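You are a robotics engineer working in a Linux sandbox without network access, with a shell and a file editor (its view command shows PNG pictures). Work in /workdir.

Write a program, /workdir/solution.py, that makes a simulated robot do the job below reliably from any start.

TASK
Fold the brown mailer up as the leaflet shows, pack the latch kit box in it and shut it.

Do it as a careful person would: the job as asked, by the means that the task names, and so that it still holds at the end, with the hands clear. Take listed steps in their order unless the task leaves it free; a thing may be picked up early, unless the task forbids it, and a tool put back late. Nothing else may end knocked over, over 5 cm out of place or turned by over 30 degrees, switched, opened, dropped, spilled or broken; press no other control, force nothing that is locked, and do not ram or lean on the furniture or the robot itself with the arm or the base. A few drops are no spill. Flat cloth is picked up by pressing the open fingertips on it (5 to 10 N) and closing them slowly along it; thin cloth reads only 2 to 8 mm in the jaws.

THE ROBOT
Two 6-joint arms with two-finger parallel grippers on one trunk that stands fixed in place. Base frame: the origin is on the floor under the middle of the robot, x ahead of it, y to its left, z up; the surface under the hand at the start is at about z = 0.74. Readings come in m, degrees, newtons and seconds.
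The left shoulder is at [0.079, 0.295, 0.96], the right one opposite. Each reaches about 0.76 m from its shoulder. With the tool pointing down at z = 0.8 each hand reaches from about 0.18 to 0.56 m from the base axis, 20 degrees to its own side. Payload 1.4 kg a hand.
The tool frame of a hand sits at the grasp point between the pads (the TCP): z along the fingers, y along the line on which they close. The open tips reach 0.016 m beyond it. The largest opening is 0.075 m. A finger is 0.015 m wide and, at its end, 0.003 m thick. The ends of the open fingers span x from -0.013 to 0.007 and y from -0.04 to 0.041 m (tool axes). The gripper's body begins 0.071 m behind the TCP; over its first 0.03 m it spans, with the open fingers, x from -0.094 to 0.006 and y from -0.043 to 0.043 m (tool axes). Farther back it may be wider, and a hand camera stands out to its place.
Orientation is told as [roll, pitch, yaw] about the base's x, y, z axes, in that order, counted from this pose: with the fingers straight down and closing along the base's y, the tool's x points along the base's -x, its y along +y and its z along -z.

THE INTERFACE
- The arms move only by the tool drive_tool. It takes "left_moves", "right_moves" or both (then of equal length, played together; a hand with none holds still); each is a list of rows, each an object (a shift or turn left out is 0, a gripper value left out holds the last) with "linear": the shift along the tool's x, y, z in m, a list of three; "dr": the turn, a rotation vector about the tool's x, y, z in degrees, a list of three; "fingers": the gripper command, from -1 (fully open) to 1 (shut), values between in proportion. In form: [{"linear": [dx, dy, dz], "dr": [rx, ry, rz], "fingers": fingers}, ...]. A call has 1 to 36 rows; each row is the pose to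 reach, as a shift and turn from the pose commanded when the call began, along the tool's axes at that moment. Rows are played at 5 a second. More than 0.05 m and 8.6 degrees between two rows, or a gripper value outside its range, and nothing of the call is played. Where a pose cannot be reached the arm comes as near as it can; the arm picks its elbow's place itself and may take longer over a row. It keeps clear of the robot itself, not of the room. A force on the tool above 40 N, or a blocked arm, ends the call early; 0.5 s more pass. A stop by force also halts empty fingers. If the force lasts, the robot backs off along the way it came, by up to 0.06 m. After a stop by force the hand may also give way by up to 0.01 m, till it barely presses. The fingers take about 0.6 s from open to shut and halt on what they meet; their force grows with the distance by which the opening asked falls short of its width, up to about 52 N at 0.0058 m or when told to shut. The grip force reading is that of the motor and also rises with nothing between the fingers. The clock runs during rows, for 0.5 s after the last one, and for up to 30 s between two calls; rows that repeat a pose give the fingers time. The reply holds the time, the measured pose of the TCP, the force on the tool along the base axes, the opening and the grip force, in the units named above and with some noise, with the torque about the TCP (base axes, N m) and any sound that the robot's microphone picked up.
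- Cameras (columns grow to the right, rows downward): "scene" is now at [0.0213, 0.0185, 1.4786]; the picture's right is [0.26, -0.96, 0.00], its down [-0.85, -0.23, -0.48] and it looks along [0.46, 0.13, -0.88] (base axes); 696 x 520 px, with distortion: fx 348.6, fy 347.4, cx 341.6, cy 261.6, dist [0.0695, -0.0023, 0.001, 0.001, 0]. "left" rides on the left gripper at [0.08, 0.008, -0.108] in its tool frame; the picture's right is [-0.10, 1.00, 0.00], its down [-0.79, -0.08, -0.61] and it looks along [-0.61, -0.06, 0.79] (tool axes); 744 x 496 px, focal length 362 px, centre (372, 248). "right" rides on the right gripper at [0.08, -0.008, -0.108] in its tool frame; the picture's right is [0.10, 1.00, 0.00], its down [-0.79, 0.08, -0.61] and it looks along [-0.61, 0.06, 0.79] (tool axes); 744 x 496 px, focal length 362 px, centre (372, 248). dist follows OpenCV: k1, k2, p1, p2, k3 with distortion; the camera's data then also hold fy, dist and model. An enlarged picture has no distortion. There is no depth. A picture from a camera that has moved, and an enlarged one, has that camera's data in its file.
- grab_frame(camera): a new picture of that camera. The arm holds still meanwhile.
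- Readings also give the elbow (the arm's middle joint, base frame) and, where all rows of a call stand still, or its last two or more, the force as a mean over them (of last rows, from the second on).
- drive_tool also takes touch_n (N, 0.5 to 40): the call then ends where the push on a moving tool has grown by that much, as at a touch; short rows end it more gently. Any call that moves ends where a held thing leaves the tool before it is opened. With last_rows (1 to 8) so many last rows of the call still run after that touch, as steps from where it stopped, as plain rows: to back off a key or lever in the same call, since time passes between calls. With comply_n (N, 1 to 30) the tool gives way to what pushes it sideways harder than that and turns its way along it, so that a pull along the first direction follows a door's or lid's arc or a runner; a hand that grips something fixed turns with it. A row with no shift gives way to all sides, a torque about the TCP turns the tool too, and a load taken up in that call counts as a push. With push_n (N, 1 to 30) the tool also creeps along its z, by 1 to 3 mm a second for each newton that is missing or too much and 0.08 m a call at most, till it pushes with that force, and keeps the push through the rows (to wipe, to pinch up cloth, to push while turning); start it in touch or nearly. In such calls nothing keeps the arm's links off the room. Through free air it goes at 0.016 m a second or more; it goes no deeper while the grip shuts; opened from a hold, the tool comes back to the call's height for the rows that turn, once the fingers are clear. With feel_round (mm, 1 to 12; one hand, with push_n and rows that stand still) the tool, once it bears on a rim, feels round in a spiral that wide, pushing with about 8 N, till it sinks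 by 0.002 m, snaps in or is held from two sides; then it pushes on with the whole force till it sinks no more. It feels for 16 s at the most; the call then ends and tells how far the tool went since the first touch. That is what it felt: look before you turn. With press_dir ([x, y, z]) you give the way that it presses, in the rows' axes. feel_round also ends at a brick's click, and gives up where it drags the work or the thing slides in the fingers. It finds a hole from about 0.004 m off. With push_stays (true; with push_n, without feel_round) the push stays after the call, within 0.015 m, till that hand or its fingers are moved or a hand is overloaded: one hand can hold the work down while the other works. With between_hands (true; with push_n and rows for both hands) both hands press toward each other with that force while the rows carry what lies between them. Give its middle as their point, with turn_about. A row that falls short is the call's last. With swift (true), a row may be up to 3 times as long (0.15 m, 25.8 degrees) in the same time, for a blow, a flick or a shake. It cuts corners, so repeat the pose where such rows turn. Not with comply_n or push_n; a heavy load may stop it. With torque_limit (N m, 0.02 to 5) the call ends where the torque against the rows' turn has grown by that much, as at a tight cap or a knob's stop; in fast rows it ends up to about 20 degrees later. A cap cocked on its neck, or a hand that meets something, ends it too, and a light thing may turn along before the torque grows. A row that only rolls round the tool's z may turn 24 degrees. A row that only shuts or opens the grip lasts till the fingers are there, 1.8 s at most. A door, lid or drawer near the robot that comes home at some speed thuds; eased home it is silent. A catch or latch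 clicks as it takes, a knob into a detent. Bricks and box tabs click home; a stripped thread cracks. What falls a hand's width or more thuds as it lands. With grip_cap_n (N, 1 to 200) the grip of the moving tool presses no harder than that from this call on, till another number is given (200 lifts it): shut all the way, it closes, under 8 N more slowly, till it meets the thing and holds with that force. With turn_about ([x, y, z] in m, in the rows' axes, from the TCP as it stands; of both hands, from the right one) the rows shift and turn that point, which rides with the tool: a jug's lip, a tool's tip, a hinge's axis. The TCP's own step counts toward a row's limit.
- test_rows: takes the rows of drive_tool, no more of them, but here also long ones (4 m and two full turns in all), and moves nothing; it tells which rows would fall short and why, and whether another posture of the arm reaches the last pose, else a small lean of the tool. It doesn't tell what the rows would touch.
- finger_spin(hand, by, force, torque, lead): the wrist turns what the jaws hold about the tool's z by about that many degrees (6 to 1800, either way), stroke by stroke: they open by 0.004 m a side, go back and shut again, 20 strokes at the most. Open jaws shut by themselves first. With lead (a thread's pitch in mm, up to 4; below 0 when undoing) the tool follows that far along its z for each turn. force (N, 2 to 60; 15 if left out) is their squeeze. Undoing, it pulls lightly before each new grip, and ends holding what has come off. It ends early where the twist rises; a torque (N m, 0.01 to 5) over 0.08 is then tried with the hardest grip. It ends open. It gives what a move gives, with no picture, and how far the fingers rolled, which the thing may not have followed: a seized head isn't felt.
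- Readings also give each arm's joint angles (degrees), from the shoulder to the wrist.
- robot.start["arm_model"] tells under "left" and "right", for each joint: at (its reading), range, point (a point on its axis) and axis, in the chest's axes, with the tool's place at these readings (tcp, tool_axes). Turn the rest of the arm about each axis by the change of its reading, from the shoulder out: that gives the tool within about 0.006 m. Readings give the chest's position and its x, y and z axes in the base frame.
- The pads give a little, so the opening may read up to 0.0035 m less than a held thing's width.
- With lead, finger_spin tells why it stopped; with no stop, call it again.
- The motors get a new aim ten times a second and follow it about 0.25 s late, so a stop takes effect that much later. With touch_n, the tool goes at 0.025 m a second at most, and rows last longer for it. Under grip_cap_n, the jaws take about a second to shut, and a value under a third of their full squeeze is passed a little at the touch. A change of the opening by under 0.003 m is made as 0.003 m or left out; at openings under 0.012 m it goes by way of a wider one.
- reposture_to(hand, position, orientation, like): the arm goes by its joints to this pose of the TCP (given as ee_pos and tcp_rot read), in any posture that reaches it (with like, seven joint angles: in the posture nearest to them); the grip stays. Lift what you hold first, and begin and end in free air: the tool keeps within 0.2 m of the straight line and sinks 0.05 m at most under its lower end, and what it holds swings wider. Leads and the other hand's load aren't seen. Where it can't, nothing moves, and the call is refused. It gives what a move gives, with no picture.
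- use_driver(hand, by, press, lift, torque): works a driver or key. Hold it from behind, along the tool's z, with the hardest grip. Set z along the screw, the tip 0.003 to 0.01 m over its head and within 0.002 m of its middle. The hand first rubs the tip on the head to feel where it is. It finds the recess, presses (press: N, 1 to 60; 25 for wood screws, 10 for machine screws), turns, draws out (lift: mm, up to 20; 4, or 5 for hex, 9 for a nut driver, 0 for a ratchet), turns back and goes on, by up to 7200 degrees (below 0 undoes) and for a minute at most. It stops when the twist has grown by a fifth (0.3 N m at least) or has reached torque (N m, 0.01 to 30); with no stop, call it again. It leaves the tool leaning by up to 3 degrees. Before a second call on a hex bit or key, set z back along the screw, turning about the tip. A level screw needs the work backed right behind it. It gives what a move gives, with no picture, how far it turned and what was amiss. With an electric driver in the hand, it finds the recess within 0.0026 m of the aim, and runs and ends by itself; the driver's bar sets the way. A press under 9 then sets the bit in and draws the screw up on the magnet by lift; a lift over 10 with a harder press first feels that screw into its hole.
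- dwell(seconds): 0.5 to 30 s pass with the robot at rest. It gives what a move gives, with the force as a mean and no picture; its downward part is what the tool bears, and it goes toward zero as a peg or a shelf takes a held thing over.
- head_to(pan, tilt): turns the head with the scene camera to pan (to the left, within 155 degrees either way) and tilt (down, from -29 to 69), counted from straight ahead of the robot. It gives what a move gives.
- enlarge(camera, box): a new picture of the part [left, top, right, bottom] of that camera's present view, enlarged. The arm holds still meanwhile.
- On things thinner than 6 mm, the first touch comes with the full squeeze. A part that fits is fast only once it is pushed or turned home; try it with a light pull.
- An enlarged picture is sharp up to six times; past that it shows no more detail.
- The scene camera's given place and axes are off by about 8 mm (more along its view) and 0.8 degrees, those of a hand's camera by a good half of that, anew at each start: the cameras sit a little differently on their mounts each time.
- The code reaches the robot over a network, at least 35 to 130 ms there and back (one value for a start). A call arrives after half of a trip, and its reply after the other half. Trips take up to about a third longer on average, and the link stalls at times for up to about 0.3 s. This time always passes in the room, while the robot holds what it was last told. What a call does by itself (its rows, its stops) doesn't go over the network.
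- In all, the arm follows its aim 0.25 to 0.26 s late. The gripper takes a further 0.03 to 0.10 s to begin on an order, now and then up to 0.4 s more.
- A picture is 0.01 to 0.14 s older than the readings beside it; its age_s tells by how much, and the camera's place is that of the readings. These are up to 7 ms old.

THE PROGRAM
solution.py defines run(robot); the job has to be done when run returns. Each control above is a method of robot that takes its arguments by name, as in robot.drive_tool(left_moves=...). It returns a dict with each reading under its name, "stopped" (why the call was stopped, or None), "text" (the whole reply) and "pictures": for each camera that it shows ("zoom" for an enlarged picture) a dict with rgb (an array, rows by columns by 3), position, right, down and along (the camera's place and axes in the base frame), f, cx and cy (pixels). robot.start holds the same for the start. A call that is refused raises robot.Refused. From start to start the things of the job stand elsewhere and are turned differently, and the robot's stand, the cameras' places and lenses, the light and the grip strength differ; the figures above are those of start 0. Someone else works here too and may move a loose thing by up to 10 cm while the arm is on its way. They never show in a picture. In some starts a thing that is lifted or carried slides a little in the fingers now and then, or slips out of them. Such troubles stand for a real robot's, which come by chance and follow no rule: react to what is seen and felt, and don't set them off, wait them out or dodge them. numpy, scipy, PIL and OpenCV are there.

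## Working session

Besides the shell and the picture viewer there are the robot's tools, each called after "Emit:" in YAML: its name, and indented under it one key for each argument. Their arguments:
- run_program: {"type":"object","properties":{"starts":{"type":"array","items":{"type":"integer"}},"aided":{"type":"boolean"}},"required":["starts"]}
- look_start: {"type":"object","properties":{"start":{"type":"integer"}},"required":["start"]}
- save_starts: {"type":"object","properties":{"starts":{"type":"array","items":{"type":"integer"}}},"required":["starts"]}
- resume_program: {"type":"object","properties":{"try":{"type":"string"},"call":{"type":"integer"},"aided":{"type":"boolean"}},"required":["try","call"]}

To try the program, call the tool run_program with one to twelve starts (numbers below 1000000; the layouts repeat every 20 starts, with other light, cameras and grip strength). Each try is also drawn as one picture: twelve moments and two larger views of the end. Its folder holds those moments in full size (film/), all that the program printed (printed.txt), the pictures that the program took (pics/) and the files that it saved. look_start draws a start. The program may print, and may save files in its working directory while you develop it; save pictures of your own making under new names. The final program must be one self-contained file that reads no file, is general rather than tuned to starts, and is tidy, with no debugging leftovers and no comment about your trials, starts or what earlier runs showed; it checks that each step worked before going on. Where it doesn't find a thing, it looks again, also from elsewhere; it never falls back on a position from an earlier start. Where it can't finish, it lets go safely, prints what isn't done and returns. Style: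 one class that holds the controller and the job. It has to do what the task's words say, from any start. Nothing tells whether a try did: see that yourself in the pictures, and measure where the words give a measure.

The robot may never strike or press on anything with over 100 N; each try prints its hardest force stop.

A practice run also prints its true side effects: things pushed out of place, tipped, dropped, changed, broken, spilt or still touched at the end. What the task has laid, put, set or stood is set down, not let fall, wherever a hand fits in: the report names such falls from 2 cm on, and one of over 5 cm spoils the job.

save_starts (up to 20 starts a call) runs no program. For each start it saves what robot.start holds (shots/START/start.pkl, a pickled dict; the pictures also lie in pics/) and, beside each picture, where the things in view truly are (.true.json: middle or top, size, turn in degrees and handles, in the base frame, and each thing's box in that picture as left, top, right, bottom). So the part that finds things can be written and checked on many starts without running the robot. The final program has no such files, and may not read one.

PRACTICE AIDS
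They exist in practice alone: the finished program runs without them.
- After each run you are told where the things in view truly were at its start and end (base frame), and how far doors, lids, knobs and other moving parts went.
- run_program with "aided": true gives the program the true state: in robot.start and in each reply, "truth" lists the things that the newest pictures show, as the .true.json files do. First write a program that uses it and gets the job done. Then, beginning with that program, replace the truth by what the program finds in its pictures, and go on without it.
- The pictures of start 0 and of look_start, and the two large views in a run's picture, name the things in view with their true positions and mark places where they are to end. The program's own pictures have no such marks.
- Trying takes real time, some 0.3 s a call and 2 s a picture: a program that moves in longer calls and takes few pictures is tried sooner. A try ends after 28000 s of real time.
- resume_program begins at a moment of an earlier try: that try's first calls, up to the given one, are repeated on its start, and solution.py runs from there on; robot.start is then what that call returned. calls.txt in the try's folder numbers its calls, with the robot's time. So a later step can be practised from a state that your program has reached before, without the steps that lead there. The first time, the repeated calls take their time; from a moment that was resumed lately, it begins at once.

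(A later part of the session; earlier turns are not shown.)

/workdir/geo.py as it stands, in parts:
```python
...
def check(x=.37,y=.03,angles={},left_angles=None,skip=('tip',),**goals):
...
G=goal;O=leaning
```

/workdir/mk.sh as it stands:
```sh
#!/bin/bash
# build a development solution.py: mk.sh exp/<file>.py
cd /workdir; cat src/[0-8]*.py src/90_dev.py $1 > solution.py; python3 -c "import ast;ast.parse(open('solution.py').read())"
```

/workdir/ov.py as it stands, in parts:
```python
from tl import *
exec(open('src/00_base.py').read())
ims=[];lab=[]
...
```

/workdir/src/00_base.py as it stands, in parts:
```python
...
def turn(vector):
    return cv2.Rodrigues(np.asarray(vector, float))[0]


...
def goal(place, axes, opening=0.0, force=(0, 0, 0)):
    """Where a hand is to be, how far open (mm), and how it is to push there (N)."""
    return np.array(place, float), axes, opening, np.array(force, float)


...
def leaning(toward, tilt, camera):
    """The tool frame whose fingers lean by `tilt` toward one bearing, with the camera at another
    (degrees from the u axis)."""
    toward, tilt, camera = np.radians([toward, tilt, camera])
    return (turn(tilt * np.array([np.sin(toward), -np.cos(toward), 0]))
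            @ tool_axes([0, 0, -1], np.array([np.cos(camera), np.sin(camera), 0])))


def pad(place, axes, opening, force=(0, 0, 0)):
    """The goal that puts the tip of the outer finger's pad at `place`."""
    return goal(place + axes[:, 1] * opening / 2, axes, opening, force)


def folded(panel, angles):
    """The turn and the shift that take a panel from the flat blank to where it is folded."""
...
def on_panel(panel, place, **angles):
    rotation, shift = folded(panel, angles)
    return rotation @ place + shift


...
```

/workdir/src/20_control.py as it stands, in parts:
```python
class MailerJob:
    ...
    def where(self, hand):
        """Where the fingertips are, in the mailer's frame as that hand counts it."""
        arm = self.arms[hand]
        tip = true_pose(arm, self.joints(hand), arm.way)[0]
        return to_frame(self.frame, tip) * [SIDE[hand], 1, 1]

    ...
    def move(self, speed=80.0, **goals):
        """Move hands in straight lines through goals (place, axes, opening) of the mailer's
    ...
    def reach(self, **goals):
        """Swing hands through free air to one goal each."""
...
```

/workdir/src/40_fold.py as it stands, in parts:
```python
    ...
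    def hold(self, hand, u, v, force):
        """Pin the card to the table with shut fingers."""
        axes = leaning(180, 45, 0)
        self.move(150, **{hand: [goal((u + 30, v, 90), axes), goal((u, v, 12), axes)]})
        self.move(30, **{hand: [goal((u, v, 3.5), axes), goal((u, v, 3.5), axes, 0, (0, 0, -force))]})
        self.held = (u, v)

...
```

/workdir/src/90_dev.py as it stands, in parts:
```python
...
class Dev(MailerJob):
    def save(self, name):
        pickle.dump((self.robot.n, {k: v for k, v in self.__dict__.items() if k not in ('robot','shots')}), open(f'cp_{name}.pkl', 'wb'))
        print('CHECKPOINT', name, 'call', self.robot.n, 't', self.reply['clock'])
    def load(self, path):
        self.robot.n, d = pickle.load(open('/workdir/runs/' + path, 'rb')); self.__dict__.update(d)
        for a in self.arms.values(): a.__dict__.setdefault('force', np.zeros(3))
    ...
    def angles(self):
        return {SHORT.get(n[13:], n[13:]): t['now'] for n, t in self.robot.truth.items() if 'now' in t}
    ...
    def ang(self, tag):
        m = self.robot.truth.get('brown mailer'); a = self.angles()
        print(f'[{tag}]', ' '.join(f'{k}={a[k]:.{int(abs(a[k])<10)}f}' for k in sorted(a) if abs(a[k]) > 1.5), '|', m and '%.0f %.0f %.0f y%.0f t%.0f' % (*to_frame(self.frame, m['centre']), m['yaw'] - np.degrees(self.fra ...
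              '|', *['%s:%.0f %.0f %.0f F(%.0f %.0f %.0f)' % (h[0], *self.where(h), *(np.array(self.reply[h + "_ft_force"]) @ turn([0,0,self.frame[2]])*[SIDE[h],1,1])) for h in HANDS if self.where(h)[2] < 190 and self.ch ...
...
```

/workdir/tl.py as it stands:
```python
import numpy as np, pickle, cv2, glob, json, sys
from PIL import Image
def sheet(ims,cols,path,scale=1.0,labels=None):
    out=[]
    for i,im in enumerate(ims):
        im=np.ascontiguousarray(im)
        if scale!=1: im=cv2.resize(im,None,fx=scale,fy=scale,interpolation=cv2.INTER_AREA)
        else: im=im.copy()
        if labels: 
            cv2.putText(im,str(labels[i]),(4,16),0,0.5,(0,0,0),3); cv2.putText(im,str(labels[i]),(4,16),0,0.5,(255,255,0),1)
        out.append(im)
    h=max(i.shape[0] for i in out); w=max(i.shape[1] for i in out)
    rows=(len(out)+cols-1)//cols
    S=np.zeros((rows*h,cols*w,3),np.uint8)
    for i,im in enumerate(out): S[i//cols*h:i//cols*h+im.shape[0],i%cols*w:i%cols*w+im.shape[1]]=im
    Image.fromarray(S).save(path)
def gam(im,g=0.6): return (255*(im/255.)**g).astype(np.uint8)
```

View /workdir/v/a.png

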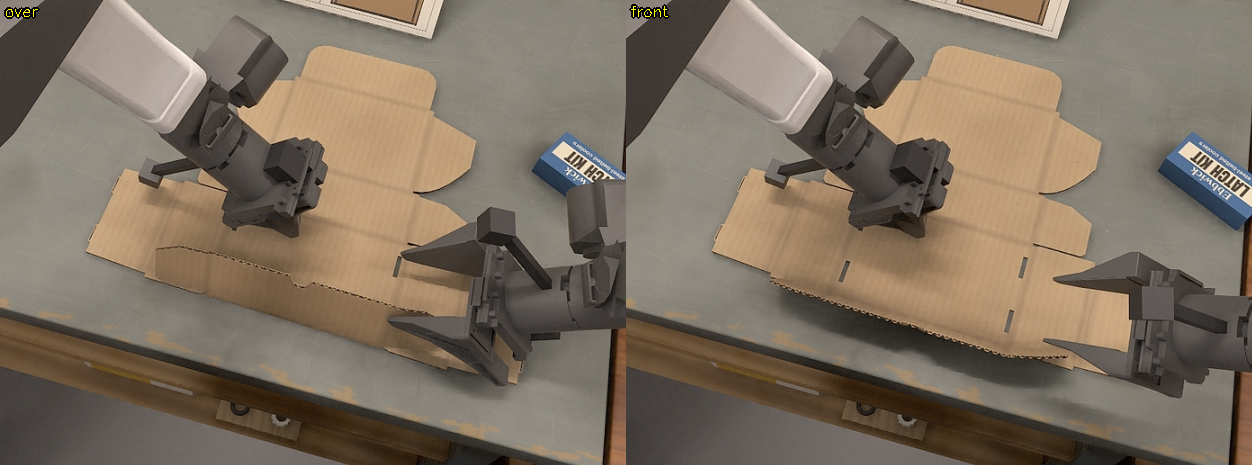

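```bash
cd /workdir
cp src/40_fold.py old/40_fold_earwedge.py; python3 - <<'E'
s=open('src/00_base.py').read()
s=s.replace('''def pad(place, axes, opening, force=(0, 0, 0)):
    """The goal that puts the tip of the outer finger's pad at `place`."""
    return goal(place + axes[:, 1] * opening / 2, axes, opening, force)''','''def pad(place, axes, opening, force=(0, 0, 0), facing=1):
    """The goal that puts the tip of one pad at `place`: the one facing along the tool's y, or
    (facing -1) against it."""
    return goal(place + facing * axes[:, 1] * opening / 2, axes, opening, force)''')
open('src/00_base.py','w').write(s)
E
cat > o.py <<'E'
from geo import *
for th,lean,t in ((0,15,10),(0,25,10),(0,35,10),(20,25,0),(45,25,10),(90,35,10),(120,40,0),(138,40,0)):
    R=turn([np.radians(t),0,0])@O(180,lean,0)
    g=pad(on_panel('front',(65,-121.8,0),front=th),R,50,facing=-1)
    print(th,check(.357,angles={'front':th},right=g,left=G((40,30,3),O(180,45,0)),skip=('tip',)))
for p in (15,25,35):
  for th in (0,20):
    R=turn([np.radians(p),0,0])@O(180,10,-90)
    print('wing',p,check(.365,angles={'back':th},right=pad(on_panel('back',(135.5,180,0),back=th),R,40)))
E
python3 o.py
```

```text
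0 r [ 58  25 129   7  90 -33] z 82:body rob 25:finger/plate card 60:- | l [ 23  35 120   3  49 -59] z 25:camera rob 60:- card 60:- | hands 61:body/finger
0 r [ 54  21 138  -7  83 -36] z 72:camera rob 25:finger/plate card 60:- | l [ 23  35 120   3  49 -59] z 25:camera rob 60:- card 60:- | hands 69:body/finger
0 r [ 50  20 147 -21  75 -39] z 48:camera rob 25:finger/plate card 60:- | l [ 23  35 120   3  49 -59] z 25:camera rob 60:- card 60:- | hands 82:body/finger
20 r [ 49  21 130   8  74 -38] z 91:camera rob 46:finger/plate card 24:finger/Rfront | l [ 23  35 120   3  49 -59] z 25:camera rob 60:- card 60:- | hands 52:body/finger
45 r [ 52  14 133   6  82 -39] z 117:camera rob 50:finger/plate card 25:finger/Rfront | l [ 23  35 120   3  49 -59] z 25:camera rob 60:- card 60:- | hands 63:body/finger
90 r [ 41  13 132   3  70 -46] z 114:camera rob 60:- card 24:finger/Rfront | l [ 23  35 120   3  49 -59] z 25:camera rob 60:- card 50:body/Lfront_ear | hands 75:body/finger
120 r [ 33  24 120  11  57 -50] z 91:camera rob 60:- card 24:finger/Rfront | l [ 23  35 120   3  49 -59] z 25:camera rob 60:- card 24:body/Rfront | hands 79:body/finger
138 r [ 31  28 117  10  56 -52] z 79:camera rob 60:- card 24:finger/Rfront | l [ 23  35 120   3  49 -59] z 25:camera rob 60:- card 26:body/Rfront | hands 77:body/finger
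wing 15 r [21 64 56 41 86 20] z 86:body rob 60:- card 60:- | 
wing 15 r [21 58 57 46 86 20] z 128:body rob 60:- card 27:finger/Rwing | 
wing 25 r [22 54 77 21 90 20] z 71:camera rob 60:- card 60:- | 
wing 25 r [22 48 78 26 90 20] z 113:camera rob 60:- card 28:finger/Rwing | 
wing 35 r [23 48 93  2 94 19] z 47:camera rob 60:- card 60:- | 
wing 35 r [24 42 93  7 94 19] z 89:camera rob 60:- card 27:finger/Rwing | 
```

```bash
cd /workdir && cat > exp/e3.py <<'E'
def experiment(j):
    j.load('022_start0/cp_sq.pkl'); hand,other='right','left'
    def at(a,F,lean,t0,k,up=3.2):
        R=turn([np.radians(t0-k*a),0,0])@O(180,lean,0); P=folded('front',{'front':a})[0]
        return pad(on_panel('front',(65,-121.8,1),front=a),R,50,P@[0,F,min(a/13,1)*up],-1)
    j.reach(left=goal((70, 30, 100), leaning(180, 45, 0)), right=pad((65,-130,60),at(0,0,30,10,0)[1],50,facing=-1))
    j.hold(other, 35, 30, 20)
    for F,lean,t0,k in ((8,30,10,.5),(8,15,5,1),(11,30,5,.5)):
        R=at(0,0,lean,t0,k)[1]; P=lambda v,w,f=(0,0,0): pad((65,v,w),R,50,f,-1)
        j.move(right=[P(-130,40),P(-129,8)])
        j.move(20,right=[P(-128,1,(0,0,-2)),P(-121.8,1,(0,0,-2)),P(-121.8,1,(0,F,-2))]); j.ang('push'); print(j.where(hand)+R[:,1]*25)
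        for A in ((4,8),(12,16),(20,24)):
            j.move(20,right=[at(a,F,lean,t0,k) for a in A]); j.ang(str(A[-1]))
        j.move(20,right=[at(24*s,F*s,lean,t0,k) for s in (.75,.5,.25)]+[P(-135,10)]); j.ang('  gap')
        if j.angles()['F']>3: break
    j.save('gap')
E
./mk.sh exp/e3.py
```

```text
(no output)
```

Emit:
resume_program:
  try: "022_start0"
  call: 111
  aided: true

```text
start 0: the program ran to its end; ended at 194 s after 21 calls; force stops 0; side effects: spares mailer is still touched; picture: runs/033_start0/film.png
truly, at the start (base frame, m): brown mailer middle [0.375, 0.164, 0.741], turned -127.0 degrees; latch kit box middle [0.454, -0.119, 0.754], turned -2.0 degrees; brown mailer inside top [0.379, 0.162, 0.743], turned -127.0 degrees; brown mailer front wall middle [0.303, 0.218, 0.741], turned to 0.0 degrees (shut 90.0, open 0.0); brown mailer left front ear middle [0.373, 0.311, 0.741], turned to -0.0 degrees (shut 90.0, open 0.0); brown mailer left outer wall middle [0.45, 0.264, 0.741], turned to -0.0 degrees (shut 90.0, open 0.0); brown mailer right front ear middle [0.234, 0.124, 0.741], turned to -0.0 degrees (shut 90.0, open 0.0); brown mailer right outer wall middle [0.301, 0.064, 0.741], turned to -0.0 degrees (shut 90.0, open 0.0); brown mailer back wall middle [0.448, 0.11, 0.741], turned to -0.0 degrees (shut 90.0, open 0.0); brown mailer left wall top middle [0.471, 0.292, 0.741], turned to 0.0 degrees (shut 90.0, open 0.0); brown mailer left back ear middle [0.516, 0.204, 0.741], turned to 0.0 degrees (shut 90.0, open 0.0); brown mailer right wall top middle [0.28, 0.036, 0.741], turned to 0.0 degrees (shut 90.0, open 0.0); brown mailer left inner wall middle [0.491, 0.32, 0.741], turned to 0.0 degrees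 (shut 90.0, open 0.0); brown mailer right back ear middle [0.378, 0.018, 0.741], turned to 0.0 degrees (shut 90.0, open 0.0); brown mailer right inner wall middle [0.259, 0.008, 0.741], turned to 0.0 degrees (shut 90.0, open 0.0); brown mailer lid middle [0.519, 0.057, 0.741], turned to -0.0 degrees (shut 90.0, open 0.0)
truly, at the end (base frame, m): brown mailer middle [0.371, 0.029, 0.741], turned -88.0 degrees; latch kit box middle [0.551, -0.234, 0.754], turned 60.0 degrees; brown mailer inside top [0.375, 0.029, 0.743], turned -88.0 degrees; brown mailer right front ear middle [0.287, -0.091, 0.742], turned to 0.0 degrees (shut 90.0, open 0.0); brown mailer front wall middle [0.28, 0.025, 0.742], turned to 0.0 degrees (shut 90.0, open 0.0); brown mailer back wall middle [0.461, 0.033, 0.742], turned to 0.1 degrees (shut 90.0, open 0.0); brown mailer left outer wall middle [0.365, 0.154, 0.742], turned to 0.5 degrees (shut 90.0, open 0.0); brown mailer left back ear middle [0.455, 0.149, 0.742], turned to 0.2 degrees (shut 90.0, open 0.0); brown mailer left wall top middle [0.364, 0.189, 0.742], turned to 0.2 degrees (shut 90.0, open 0.0); brown mailer left front ear middle [0.276, 0.141, 0.742], turned to 0.0 degrees (shut 90.0, open 0.0); brown mailer right outer wall middle [0.376, -0.096, 0.742], turned to 0.3 degrees (shut 90.0, open 0.0); brown mailer left inner wall middle [0.362, 0.223, 0.742], turned to -0.0 degrees (shut 90.0, open 0.0); brown mailer lid middle [0.55, 0.037, 0.742], turned to -0.1 degrees (shut 90.0, open 0.0); brown mailer right wall top middle [0.378, -0.131, 0.742], turned to 0.2 degrees (shut 90.0, open 0.0); brown mailer left lid wing middle [0.546, 0.142, 0.742], turned to 0.2 degrees (shut 90.0, open 0.0); brown mailer right back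 ear middle [0.465, -0.083, 0.742], turned to 0.3 degrees (shut 90.0, open 0.0)
truly, parts that move: brown mailer front wall turns from 90 (shut) to 0 (open) degrees: 0 at the start, 0 to 4.2 on the way, 0 at the end; brown mailer left front ear turns from 90 (shut) to 0 (open) degrees: -0 at the start, -0 to -0 on the way, 0 at the end; brown mailer left outer wall turns from 90 (shut) to 0 (open) degrees: -0 at the start, -0 to 0.6 on the way, 0.5 at the end; brown mailer right front ear turns from 90 (shut) to 0 (open) degrees: -0 at the start, -0 to -0 on the way, 0 at the end; brown mailer right outer wall turns from 90 (shut) to 0 (open) degrees: -0 at the start, -0 to 0.3 on the way, 0.3 at the end; brown mailer back wall turns from 90 (shut) to 0 (open) degrees: -0 at the start, -0 to 0.1 on the way, 0.1 at the end; brown mailer left wall top turns from 90 (shut) to 0 (open) degrees: 0 at the start, 0 to 0.4 on the way, 0.2 at the end; brown mailer left back ear turns from 90 (shut) to 0 (open) degrees: 0 at the start, 0 to 0.2 on the way, 0.2 at the end
[push]  | 6 2 1 y-0 t0 | l:40 25 -1 F(1 0 21) r:73 -93 4 F(2 -9 4)
[  73.4 -117.5   -0.5]
[8] F=4.2 | 7 5 1 y2 t0 | r:76 -86 10 F(2 -6 -3)
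[16]  | 7 7 1 y3 t0 | r:47 -43 41 F(-1 0 -0)
[24]  | 7 7 1 y3 t0 | r:48 -31 47 F(0 -1 -0)
[  gap]  | 7 7 1 y3 t0 | r:68 -110 12 F(-0 -1 -1)
[push]  | 7 7 1 y4 t0 | l:40 28 -1 F(1 -1 21) r:66 -85 4 F(2 -7 2)
[  66.3 -109.8    2.3]
[8]  | 7 8 1 y4 t0 | r:45 -44 24 F(-1 -1 -0)
[16]  | 7 8 1 y4 t0 | r:48 -41 27 F(5 -5 5)
[24]  | 7 9 1 y4 t0 | l:41 28 -1 F(1 3 19) r:51 -51 35 F(7 -10 9)
[  gap]  | 7 9 1 y4 t0 | l:41 28 -1 F(2 0 23) r:68 -111 11 F(-1 1 -1)
[push]  | 7 9 1 y4 t0 | r:56 -35 25 F(-0 -2 1)
[ 56.1 -60.2  22.6]
[8]  | 7 9 1 y4 t0 | r:45 -20 41 F(1 -0 -1)
[16]  | 7 9 1 y4 t0 | r:44 -14 47 F(0 -2 1)
[24]  | 7 9 1 y4 t0 | r:49 -12 45 F(0 -2 1)
[  gap]  | 7 9 1 y4 t0 | r:67 -110 12 F(-1 1 -0)
CHECKPOINT gap call 132 t 193.6
```

```bash
cd /workdir; ls; cat mk.sh; wc -l src/*.py exp/*.py
```

```text
exp
geo.py
mk.sh
o.py
o2.py
old
ov.py
pics
runs
shots
show.py
solution.py
src
start0
tl.py
v
#!/bin/bash
# build a development solution.py: mk.sh exp/<file>.py
cd /workdir; cat src/[0-8]*.py src/90_dev.py $1 > solution.py; python3 -c "import ast;ast.parse(open('solution.py').read())"
  378 src/00_base.py
   27 src/05_kit.py
  212 src/20_control.py
   57 src/30_prepare.py
   80 src/40_fold.py
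   59 src/90_dev.py
    7 exp/cal.py
   15 exp/d1.py
   17 exp/d2.py
    4 exp/e1.py
   19 exp/e2.py
   16 exp/e3.py
   12 exp/p1.py
   19 exp/p2.py
   12 exp/prep.py
   21 exp/s1.py
   17 exp/s2.py
   14 exp/s3.py
   29 exp/s4.py
   22 exp/s5.py
   25 exp/s6.py
   15 exp/s7.py
   21 exp/t1.py
 1098 total
```

```bash
cd /workdir; cat src/00_base.py
```

```text
"""Fold a roll-end mailer, pack the latch kit box in it and shut it.

Lengths in the mailer's frame are in mm: u runs to the right along the hinge of the lid, v from
the front wall to the back wall, w up from the table. The base frame is in metres. A hand's pose
is that of the point between its fingertips.
"""
from types import SimpleNamespace

import cv2
import numpy as np
from scipy.optimize import least_squares
from scipy.spatial.transform import Rotation

HANDS = ("left", "right")
SIDE = {"left": -1, "right": 1}
TABLE = 0.74
CARD = 2.8
KIT = (104.0, 50.0, 28.0)
ROW_TIME = 0.2

# The arm: its six joints among the seven readings, the fingertips in the tool frame, and how far
# friction keeps each joint behind its command.
JOINTS = [0, 1, 3, 4, 5, 6]
TOOL_DOWN = np.diag([-1.0, 1.0, -1.0])
TIP = np.array([0.007, 0.0, 0.014])
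LAG = np.radians([0.25, 0.75, 0.65, 0.5, 0.45, 0.4])
STIFFNESS = np.array([80.0, 80.0, 80.0, 10.0, 10.0, 10.0])
# What lies between the motors and the links: give under weight (rad per N m) and play (rad).
GIVE = np.array([0.0, 0.76, 0.47, 5.3, 5.8, 0.0]) * 1e-3
PLAY_BY_MOTION = np.array([3.3, 1.1, 0.5, 0.5, 1.15, 1.1]) * 1e-3
PLAY_BY_WEIGHT = np.array([0.0, 0.0, 0.0, 2.0, 2.0, 0.0]) * 1e-3
# An arm's own errors, as mean and spread: six joint zeros, the shift and the tilt of its foot,
# the fingers' place across the tool, and the turn of the hand camera.
ERROR_MEAN = np.array([0, 5, 2.5, 0, 0, 0, 0, 0, -0.7, 0, 0, -1.1, 0, 0, 0]) * 1e-3
ERROR_SPREAD = np.array([20, 6, 7, 25, 25, 40, 15, 15, 1.5, 3, 20, 0.8, 6, 6, 6]) * 1e-3

# The right half of the flat blank's outline.
HALF_BLANK = np.array([
    (0, -110.5), (5.5, -112.2), (9.5, -116.3), (11, -121.8), (90, -121.8), (90, -120.3),
    (119, -118.3), (144, -104.5), (144, -66), (140, -62), (156.3, -60.6), (156.3, -56.5),
    (223.5, -53.5), (223.5, 53.5), (156.3, 56.5), (156.3, 60.6), (140, 62), (144, 66),
    (144, 104.5), (119, 118.3), (90, 120.3), (82, 124), (91, 125.5), (100, 131), (109, 139),
    (118, 149), (127, 160), (135.5, 173), (135.5, 212), (82.2, 230.5), (82.2, 236.5),
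    (77.3, 236.5), (77.3, 270), (75.5, 279), (70.5, 286.7), (63, 291.7), (54, 293.5), (0, 293.5)])
BLANK = np.vstack([HALF_BLANK, (HALF_BLANK * [-1, 1])[-2:0:-1]])
SLOTS = [np.array([(84.3, 18.6), (84.3, 43.2), (88.7, 43.2), (88.7, 18.6)])[::a * b] * [a, b]
         for a in (1, -1) for b in (1, -1)]

# The panels of the right half: the panel each hangs on, and its crease's place and direction.
HINGES = {
    "front": (None, (0, -59), (-1, 0)), "back": (None, (0, 59), (1, 0)),
    "lid": ("back", (0, 121.9), (1, 0)), "tuck": ("lid", (0, 236.5), (1, 0)),
    "front_ear": ("front", (90, 0), (0, -1)), "back_ear": ("back", (90, 0), (0, -1)),
    "outer": (None, (93.2, 0), (0, -1)), "top": ("outer", (156.3, 0), (0, -1)),
    "inner": ("top", (163.1, 0), (0, -1)), "wing": ("lid", (82.2, 0), (0, -1))}


class Unfinished(Exception):
    """A step of the job could not be done."""


def unit(v):
    v = np.asarray(v, float)
    return v / np.linalg.norm(v)


def cross(a, b):
    return np.stack([a[..., 1] * b[..., 2] - a[..., 2] * b[..., 1],
                     a[..., 2] * b[..., 0] - a[..., 0] * b[..., 2],
                     a[..., 0] * b[..., 1] - a[..., 1] * b[..., 0]], -1)


def turn(vector):
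    return cv2.Rodrigues(np.asarray(vector, float))[0]


def turn_vector(rotation):
    return Rotation.from_matrix(rotation).as_rotvec()


def read_pose(reply, hand):
    rotation = Rotation.from_euler("xyz", reply[hand + "_tcp_rot"], degrees=True).as_matrix()
    return np.array(reply[hand + "_ee_pos"]), rotation @ TOOL_DOWN


def read_arm(start, hand):
    model, chest = start["arm_model"][hand], np.array(start["chest position"])
    axes = np.array(model["axis"])[JOINTS]
    at = np.radians(model["at"])[JOINTS]
    return SimpleNamespace(
        at=at, limits=np.radians(model["range"])[JOINTS],
        points=np.array(model["point"])[JOINTS] + chest,
        axes=axes / np.linalg.norm(axes, axis=1)[:, None], tcp=np.array(model["tcp"]) + chest,
        tool=Rotation.from_matrix(np.array(model["tool_axes"]).T).as_matrix(),
        error=ERROR_MEAN.copy(), aim=at.copy(), way=np.zeros(6), trim=np.zeros(6),
        command=read_pose(start, hand), opening=0.075, force=np.zeros(3))


def chain(arm, q):
    """The TCP, the tool's axes, and each joint's point and axis, as the motors read them."""
    rotation, shift = np.eye(3), np.zeros(3)
    points, axes = np.empty((6, 3)), np.empty((6, 3))
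    for i in range(6):
        points[i], axes[i] = rotation @ arm.points[i] + shift, rotation @ arm.axes[i]
        rotation = rotation @ turn(arm.axes[i] * (q[i] - arm.at[i]))
        shift = points[i] - rotation @ arm.points[i]
    return rotation @ arm.tcp + shift, rotation @ arm.tool, points, axes


def error_terms(arm, q, way):
    """The fingertips' pose as read, its Jacobian, and its error: a known part, and one column
    for each of the arm's own errors."""
    tcp, tool, points, axes = chain(arm, q)
    tip = tcp + tool @ TIP
    jacobian = np.vstack([cross(axes, tip - points).T, axes.T])
    masses = np.array([0.0, 1.47, 0.98, 0.47, 0.4, 0.7])[:, None]
    centres = np.array([points[0], (points[1] + points[2]) / 2, (points[2] + points[3]) / 2,
                        (points[3] + points[5]) / 2, points[5], tcp + tool @ [-0.04, 0, -0.09]])
    levers = (np.cumsum((masses * centres)[::-1], 0)[::-1]
              - np.cumsum(masses[::-1], 0)[::-1] * points)
    weight = 9.81 * (axes[:, 1] * levers[:, 0] - axes[:, 0] * levers[:, 1])
    known = jacobian @ (GIVE * weight + PLAY_BY_WEIGHT * np.tanh(weight / 0.1)
                        - PLAY_BY_MOTION * way)
    known[:3] += (0.0004 * tool[:, 2] - 0.0011 * np.array([axes[1, 1], -axes[1, 0], 0.0])
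                  - 0.002 * (points[3] - points[1]))
    columns = np.zeros((6, 12))
    columns[:, :6] = jacobian
    columns[:3, 6:9] = np.eye(3)
    columns[:3, 9:11] = cross(np.eye(3)[:2], tip - points[0]).T
    columns[3:5, 9:11] = np.eye(2)
    columns[:3, 11] = tool[:, 0]
    return tip, tool, jacobian, known, columns


def true_pose(arm, q, way):
    tip, tool, jacobian, known, columns = error_terms(arm, q, way)
    error = known + columns @ arm.error[:12]
    return tip + error[:3], turn(error[3:]) @ tool, jacobian


def solve_joints(arm, tip, tool, q, way=0.0, as_read=False):
    """Joint readings near q for a pose, and by how much (m) they miss it. The tool's turn
    yields before its place."""
    q = q.copy()
    scale = np.array([1, 1, 1, 0.05, 0.05, 0.05])
    for _ in range(40):
        if as_read:
            at, axes, points, joint_axes = chain(arm, q)
            jacobian = np.vstack([cross(joint_axes, at - points).T, joint_axes.T])
        else:
            at, axes, jacobian = true_pose(arm, q, way)
        miss = np.r_[tip - at, turn_vector(tool @ axes.T)] * scale
        jacobian = jacobian * scale[:, None]
        pull = jacobian.T @ miss
        margin = 0.0 if as_read else 0.03
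        low, high = arm.limits[:, 0] + margin, arm.limits[:, 1] - margin
        jacobian[:, ((q <= low) & (pull < 0)) | ((q >= high) & (pull > 0))] = 0
        step = np.linalg.solve(jacobian.T @ jacobian + 1e-6 * np.eye(6), jacobian.T @ miss)
        largest = np.abs(step).max()
        q = np.clip(q + step * min(1.0, 0.4 / max(largest, 1e-9)), low, high)
        if largest < 2e-4:
            break
    return q, float(np.linalg.norm(miss))


def goal(place, axes, opening=0.0, force=(0, 0, 0)):
    """Where a hand is to be, how far open (mm), and how it is to push there (N)."""
    return np.array(place, float), axes, opening, np.array(force, float)


def tool_axes(along, camera):
    """The tool frame with its fingers pointing `along` and its camera on the side `camera`."""
    z = unit(along)
    x = unit(camera - (camera @ z) * z)
    return np.column_stack([x, cross(z, x), z])


def leaning(toward, tilt, camera):
    """The tool frame whose fingers lean by `tilt` toward one bearing, with the camera at another
    (degrees from the u axis)."""
    toward, tilt, camera = np.radians([toward, tilt, camera])
    return (turn(tilt * np.array([np.sin(toward), -np.cos(toward), 0]))
            @ tool_axes([0, 0, -1], np.array([np.cos(camera), np.sin(camera), 0])))


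def pad(place, axes, opening, force=(0, 0, 0), facing=1):
    """The goal that puts the tip of one pad at `place`: the one facing along the tool's y, or
    (facing -1) against it."""
    return goal(place + facing * axes[:, 1] * opening / 2, axes, opening, force)


def folded(panel, angles):
    """The turn and the shift that take a panel from the flat blank to where it is folded."""
    if panel is None:
        return np.eye(3), np.zeros(3)
    parent, place, direction = HINGES[panel]
    rotation, shift = folded(parent, angles)
    own = turn(np.radians(angles.get(panel, 0.0)) * np.array([*direction, 0.0]))
    pivot = np.array([*place, CARD / 2])
    return rotation @ own, shift + rotation @ (pivot - own @ pivot)


def on_panel(panel, place, **angles):
    rotation, shift = folded(panel, angles)
    return rotation @ place + shift


def to_base(frame, points):
    """Points of a frame (x, y, yaw) on the table, given in mm, in the base frame."""
    return np.asarray(points, float) @ turn([0, 0, frame[2]]).T / 1000 + [*frame[:2], TABLE]


def to_frame(frame, points):
    return (np.asarray(points, float) - [*frame[:2], TABLE]) @ turn([0, 0, frame[2]]) * 1000


def lifted(outline, w):
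    outline = np.asarray(outline, float)
    return np.concatenate([outline, np.full(outline.shape[:-1] + (1,), float(w))], -1)


def moved(picture, correction):
    """The picture with its camera shifted and turned by `correction`."""
    rotation = turn(correction[3:6])
    return {**picture, "position": picture["position"] + correction[:3],
            **{key: rotation @ picture[key] for key in ("right", "down", "along")}}


def project(picture, points):
    offset = points - picture["position"]
    depth = np.maximum(offset @ picture["along"], 1e-3)
    x, y = offset @ picture["right"] / depth, offset @ picture["down"] / depth
    if "dist" in picture:
        k1, k2, p1, p2, k3 = picture["dist"]
        r = np.minimum(x * x + y * y, 4.0)
        gain = 1 + r * (k1 + r * (k2 + r * k3))
        x, y = (x * gain + 2 * p1 * x * y + p2 * (r + 2 * x * x),
                y * gain + p1 * (r + 2 * y * y) + 2 * p2 * x * y)
    return np.stack([picture["cx"] + picture["f"] * x,
                     picture["cy"] + picture.get("fy", picture["f"]) * y], -1)


def sample(image, pixels):
    pixels = pixels.astype(np.float32)
    return cv2.remap(image, pixels[..., 0], pixels[..., 1], cv2.INTER_LINEAR,
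                     borderMode=cv2.BORDER_REPLICATE)


def warmth(rgb):
    """High on brown card, low on the bench and on the robot."""
    smooth = cv2.GaussianBlur(rgb.astype(np.float32), (0, 0), 0.7)
    return smooth[..., 0] - 0.5 * (smooth[..., 1] + smooth[..., 2])


def blank_edges():
    """Points along the blank's plain edges, with their outward normals."""
    points, normals = [], []
    for outline in [BLANK] + SLOTS:
        for a, b in zip(outline, np.roll(outline, -1, 0)):
            count = int(np.linalg.norm(b - a) / 4)
            for k in range(count if count > 1 else 0):
                u, v = a + (b - a) * (k + 0.5) / count
                at_tab = abs(u) > 222 and 17 < abs(v) < 45
                at_cut = (135 < abs(u) < 150 and 58 < abs(v) < 64
                          or 80 < abs(u) < 100 and 118 < v < 132)
                if not (at_tab or at_cut):
                    points.append((u, v, CARD))
                    normals.append(unit([b[1] - a[1], a[0] - b[0], 0]))
    return np.array(points), np.array(normals)


def match_edges(picture, image, points, normals, reach, hidden=None):
    """Where, within `reach` pixels of each edge point, the image falls off most steeply outward.
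    Gives the points that found an edge, with the edge's pixel and normal."""
    at = project(picture, points)
    along = project(picture, points + 0.001 * cross(normals, np.array([0.0, 0, 1]))) - at
    out = along[:, ::-1] * [1, -1] / np.maximum(np.linalg.norm(along, axis=1), 1e-9)[:, None]
    out *= np.sign(np.sum(out * (project(picture, points + 0.001 * normals) - at), 1))[:, None]
    seen = np.all((at > 4) & (at < np.array(image.shape[::-1]) - 5), 1)
    if hidden is not None:
        seen[seen] = ~hidden[at[seen, 1].astype(int), at[seen, 0].astype(int)]
    index = np.flatnonzero(seen)
    if len(index) < 20:
        return index[:0], at[:0], out[:0]
    at, out = at[index], out[index]
    steps = np.arange(-reach - 3, reach + 3.01, 0.5)
    profile = sample(image, at[:, None] + out[:, None] * steps[:, None])
    fall, steps = profile[:, :-4] - profile[:, 4:], steps[2:-2]
    best = (fall * (1 - 0.4 * (steps / (reach + 3)) ** 2))[:, 1:-1].argmax(1) + 1
    before, peak, after = (fall[np.arange(len(at)), best + k] for k in (-1, 0, 1))
    fine = np.clip(0.5 * (before - after) / np.minimum(before - 2 * peak + after, -1e-6), -1, 1)
    good = peak > max(3.0, 0.3 * np.percentile(peak, 75))
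    return index[good], (at + out * (steps[best] + 0.5 * fine)[:, None])[good], out[good]


def fit_blank(picture, frame, spread, reaches, hidden=None):
    """Fit the flat blank's outline to a picture by correcting the camera (6 values) and the
    blank's frame (3 values), each by about its `spread`."""
    image, x, spread = warmth(picture["rgb"]), np.zeros(9), np.array(spread)
    points, normals = blank_edges()
    for reach in reaches:
        now = frame + x[6:]
        index, pixels, out = match_edges(moved(picture, x), image, to_base(now, points),
                                         normals @ turn([0, 0, now[2]]).T, reach, hidden)
        if len(index) < 50:
            return None

        def misses(y):
            at = project(moved(picture, y * spread), to_base(frame + (y * spread)[6:], points[index]))
            return np.r_[np.sum((at - pixels) * out, 1), 0.5 * y]

        fit = least_squares(misses, x / spread, loss="cauchy", f_scale=max(0.5, reach / 5),
                            x_scale="jac", max_nfev=15)
        x = fit.x * spread
    close = np.abs(fit.fun[:-9]) < 1.2
    slope = fit.jac[:-9, :6] / spread[:6]
    return SimpleNamespace(camera=x[:6], frame=frame + x[6:], share=close.mean(),
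                           count=int(close.sum()), information=slope.T @ slope)


def search_blank(picture):
    """The frame of the flat blank anywhere on the table, roughly, and how well it matches."""
    cell, half = 0.005, 64
    x, y = np.meshgrid(np.arange(-0.2, 1.05, cell), np.arange(-0.7, 0.9, cell))
    rgb = cv2.GaussianBlur(picture["rgb"].astype(np.float32), (0, 0), 1.0)
    tint = np.clip((rgb[..., 0] - rgb[..., 2]) / (rgb.sum(2) + 60), -0.05, 0.2)
    plan = sample(tint, project(picture, np.stack([x, y, np.full_like(x, TABLE)], -1)))
    best = (-1.0, None)
    for yaw in np.radians(np.arange(-180, 180, 4)):
        shape = np.zeros((2 * half + 1, 2 * half + 1), np.uint8)
        corners = to_base((0, 0, yaw), lifted(BLANK, 0))[:, :2] / cell + half
        cv2.fillPoly(shape, [np.round(corners * 16).astype(np.int32)], 1, shift=4)
        ring = cv2.dilate(shape, np.ones((7, 7), np.uint8)) - shape
        rim = shape - cv2.erode(shape, np.ones((7, 7), np.uint8))
        kernel = (0.5 * rim / rim.sum() + 0.5 * shape / shape.sum() - ring / ring.sum())
        score = cv2.matchTemplate(plan, kernel.astype(np.float32), cv2.TM_CCORR)
        row, column = np.unravel_index(score.argmax(), score.shape)
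        if score[row, column] > best[0]:
            at = (row + half, column + half)
            best = (float(score[row, column]), np.array([x[at], y[at], yaw]))
    return best[1], best[0]


def gripper_mask(hand):
    """Where a hand's own open gripper may stand in its camera's picture."""
    outline = np.array([(270, 180), (310, 190), (310, 380), (440, 380), (440, 330), (450, 170),
                        (505, 170), (565, 260), (744, 370), (744, 496), (75, 496), (80, 385),
                        (210, 255)])
    if hand == "right":
        outline = outline * [-1, 1] + [744, 0]
    return cv2.fillPoly(np.zeros((496, 744), np.uint8), [outline.astype(np.int32)], 1) > 0


def find_fingertips(pictures, tool):
    """The middle of the open fingertips, as the first picture's camera is said to see it."""
    left, top, zoom = 200, 150, 4
    grey = np.percentile([p["rgb"][top:top + 120, left:left + 350].mean(2) for p in pictures], 75, 0)
    grey = cv2.resize(grey.astype(np.float32), None, fx=zoom, fy=zoom, interpolation=cv2.INTER_CUBIC)
    picture, rays = pictures[0], []
    for start in (0, 175 * zoom):
        part = grey[:, start:start + 175 * zoom]
        level = (np.percentile(part[-60:], 12) + np.median(part[:100])) / 2
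        labels = cv2.connectedComponents((part < level).astype(np.uint8))[1]
        if not labels[-1].any():
            return None
        rows, columns = np.nonzero(labels == np.bincount(labels[-1][labels[-1] > 0]).argmax())
        end = (rows > rows.min() + 3) & (rows <= rows.min() + 8)
        x = left + (start + columns[end].mean() + 0.5) / zoom - 0.5
        y = top + (rows.min() + 0.5) / zoom - 0.5
        rays.append(picture["along"] + (picture["right"] * (x - picture["cx"])
                                        + picture["down"] * (y - picture["cy"])) / picture["f"])
    span = np.column_stack([-rays[0], rays[1]])
    depths = np.linalg.lstsq(span, 0.078 * tool[:, 1], rcond=None)[0]
    if np.linalg.norm(span @ depths - 0.078 * tool[:, 1]) > 0.002:
        return None
    return picture["position"] + (depths[0] * rays[0] + depths[1] * rays[1]) / 2
```

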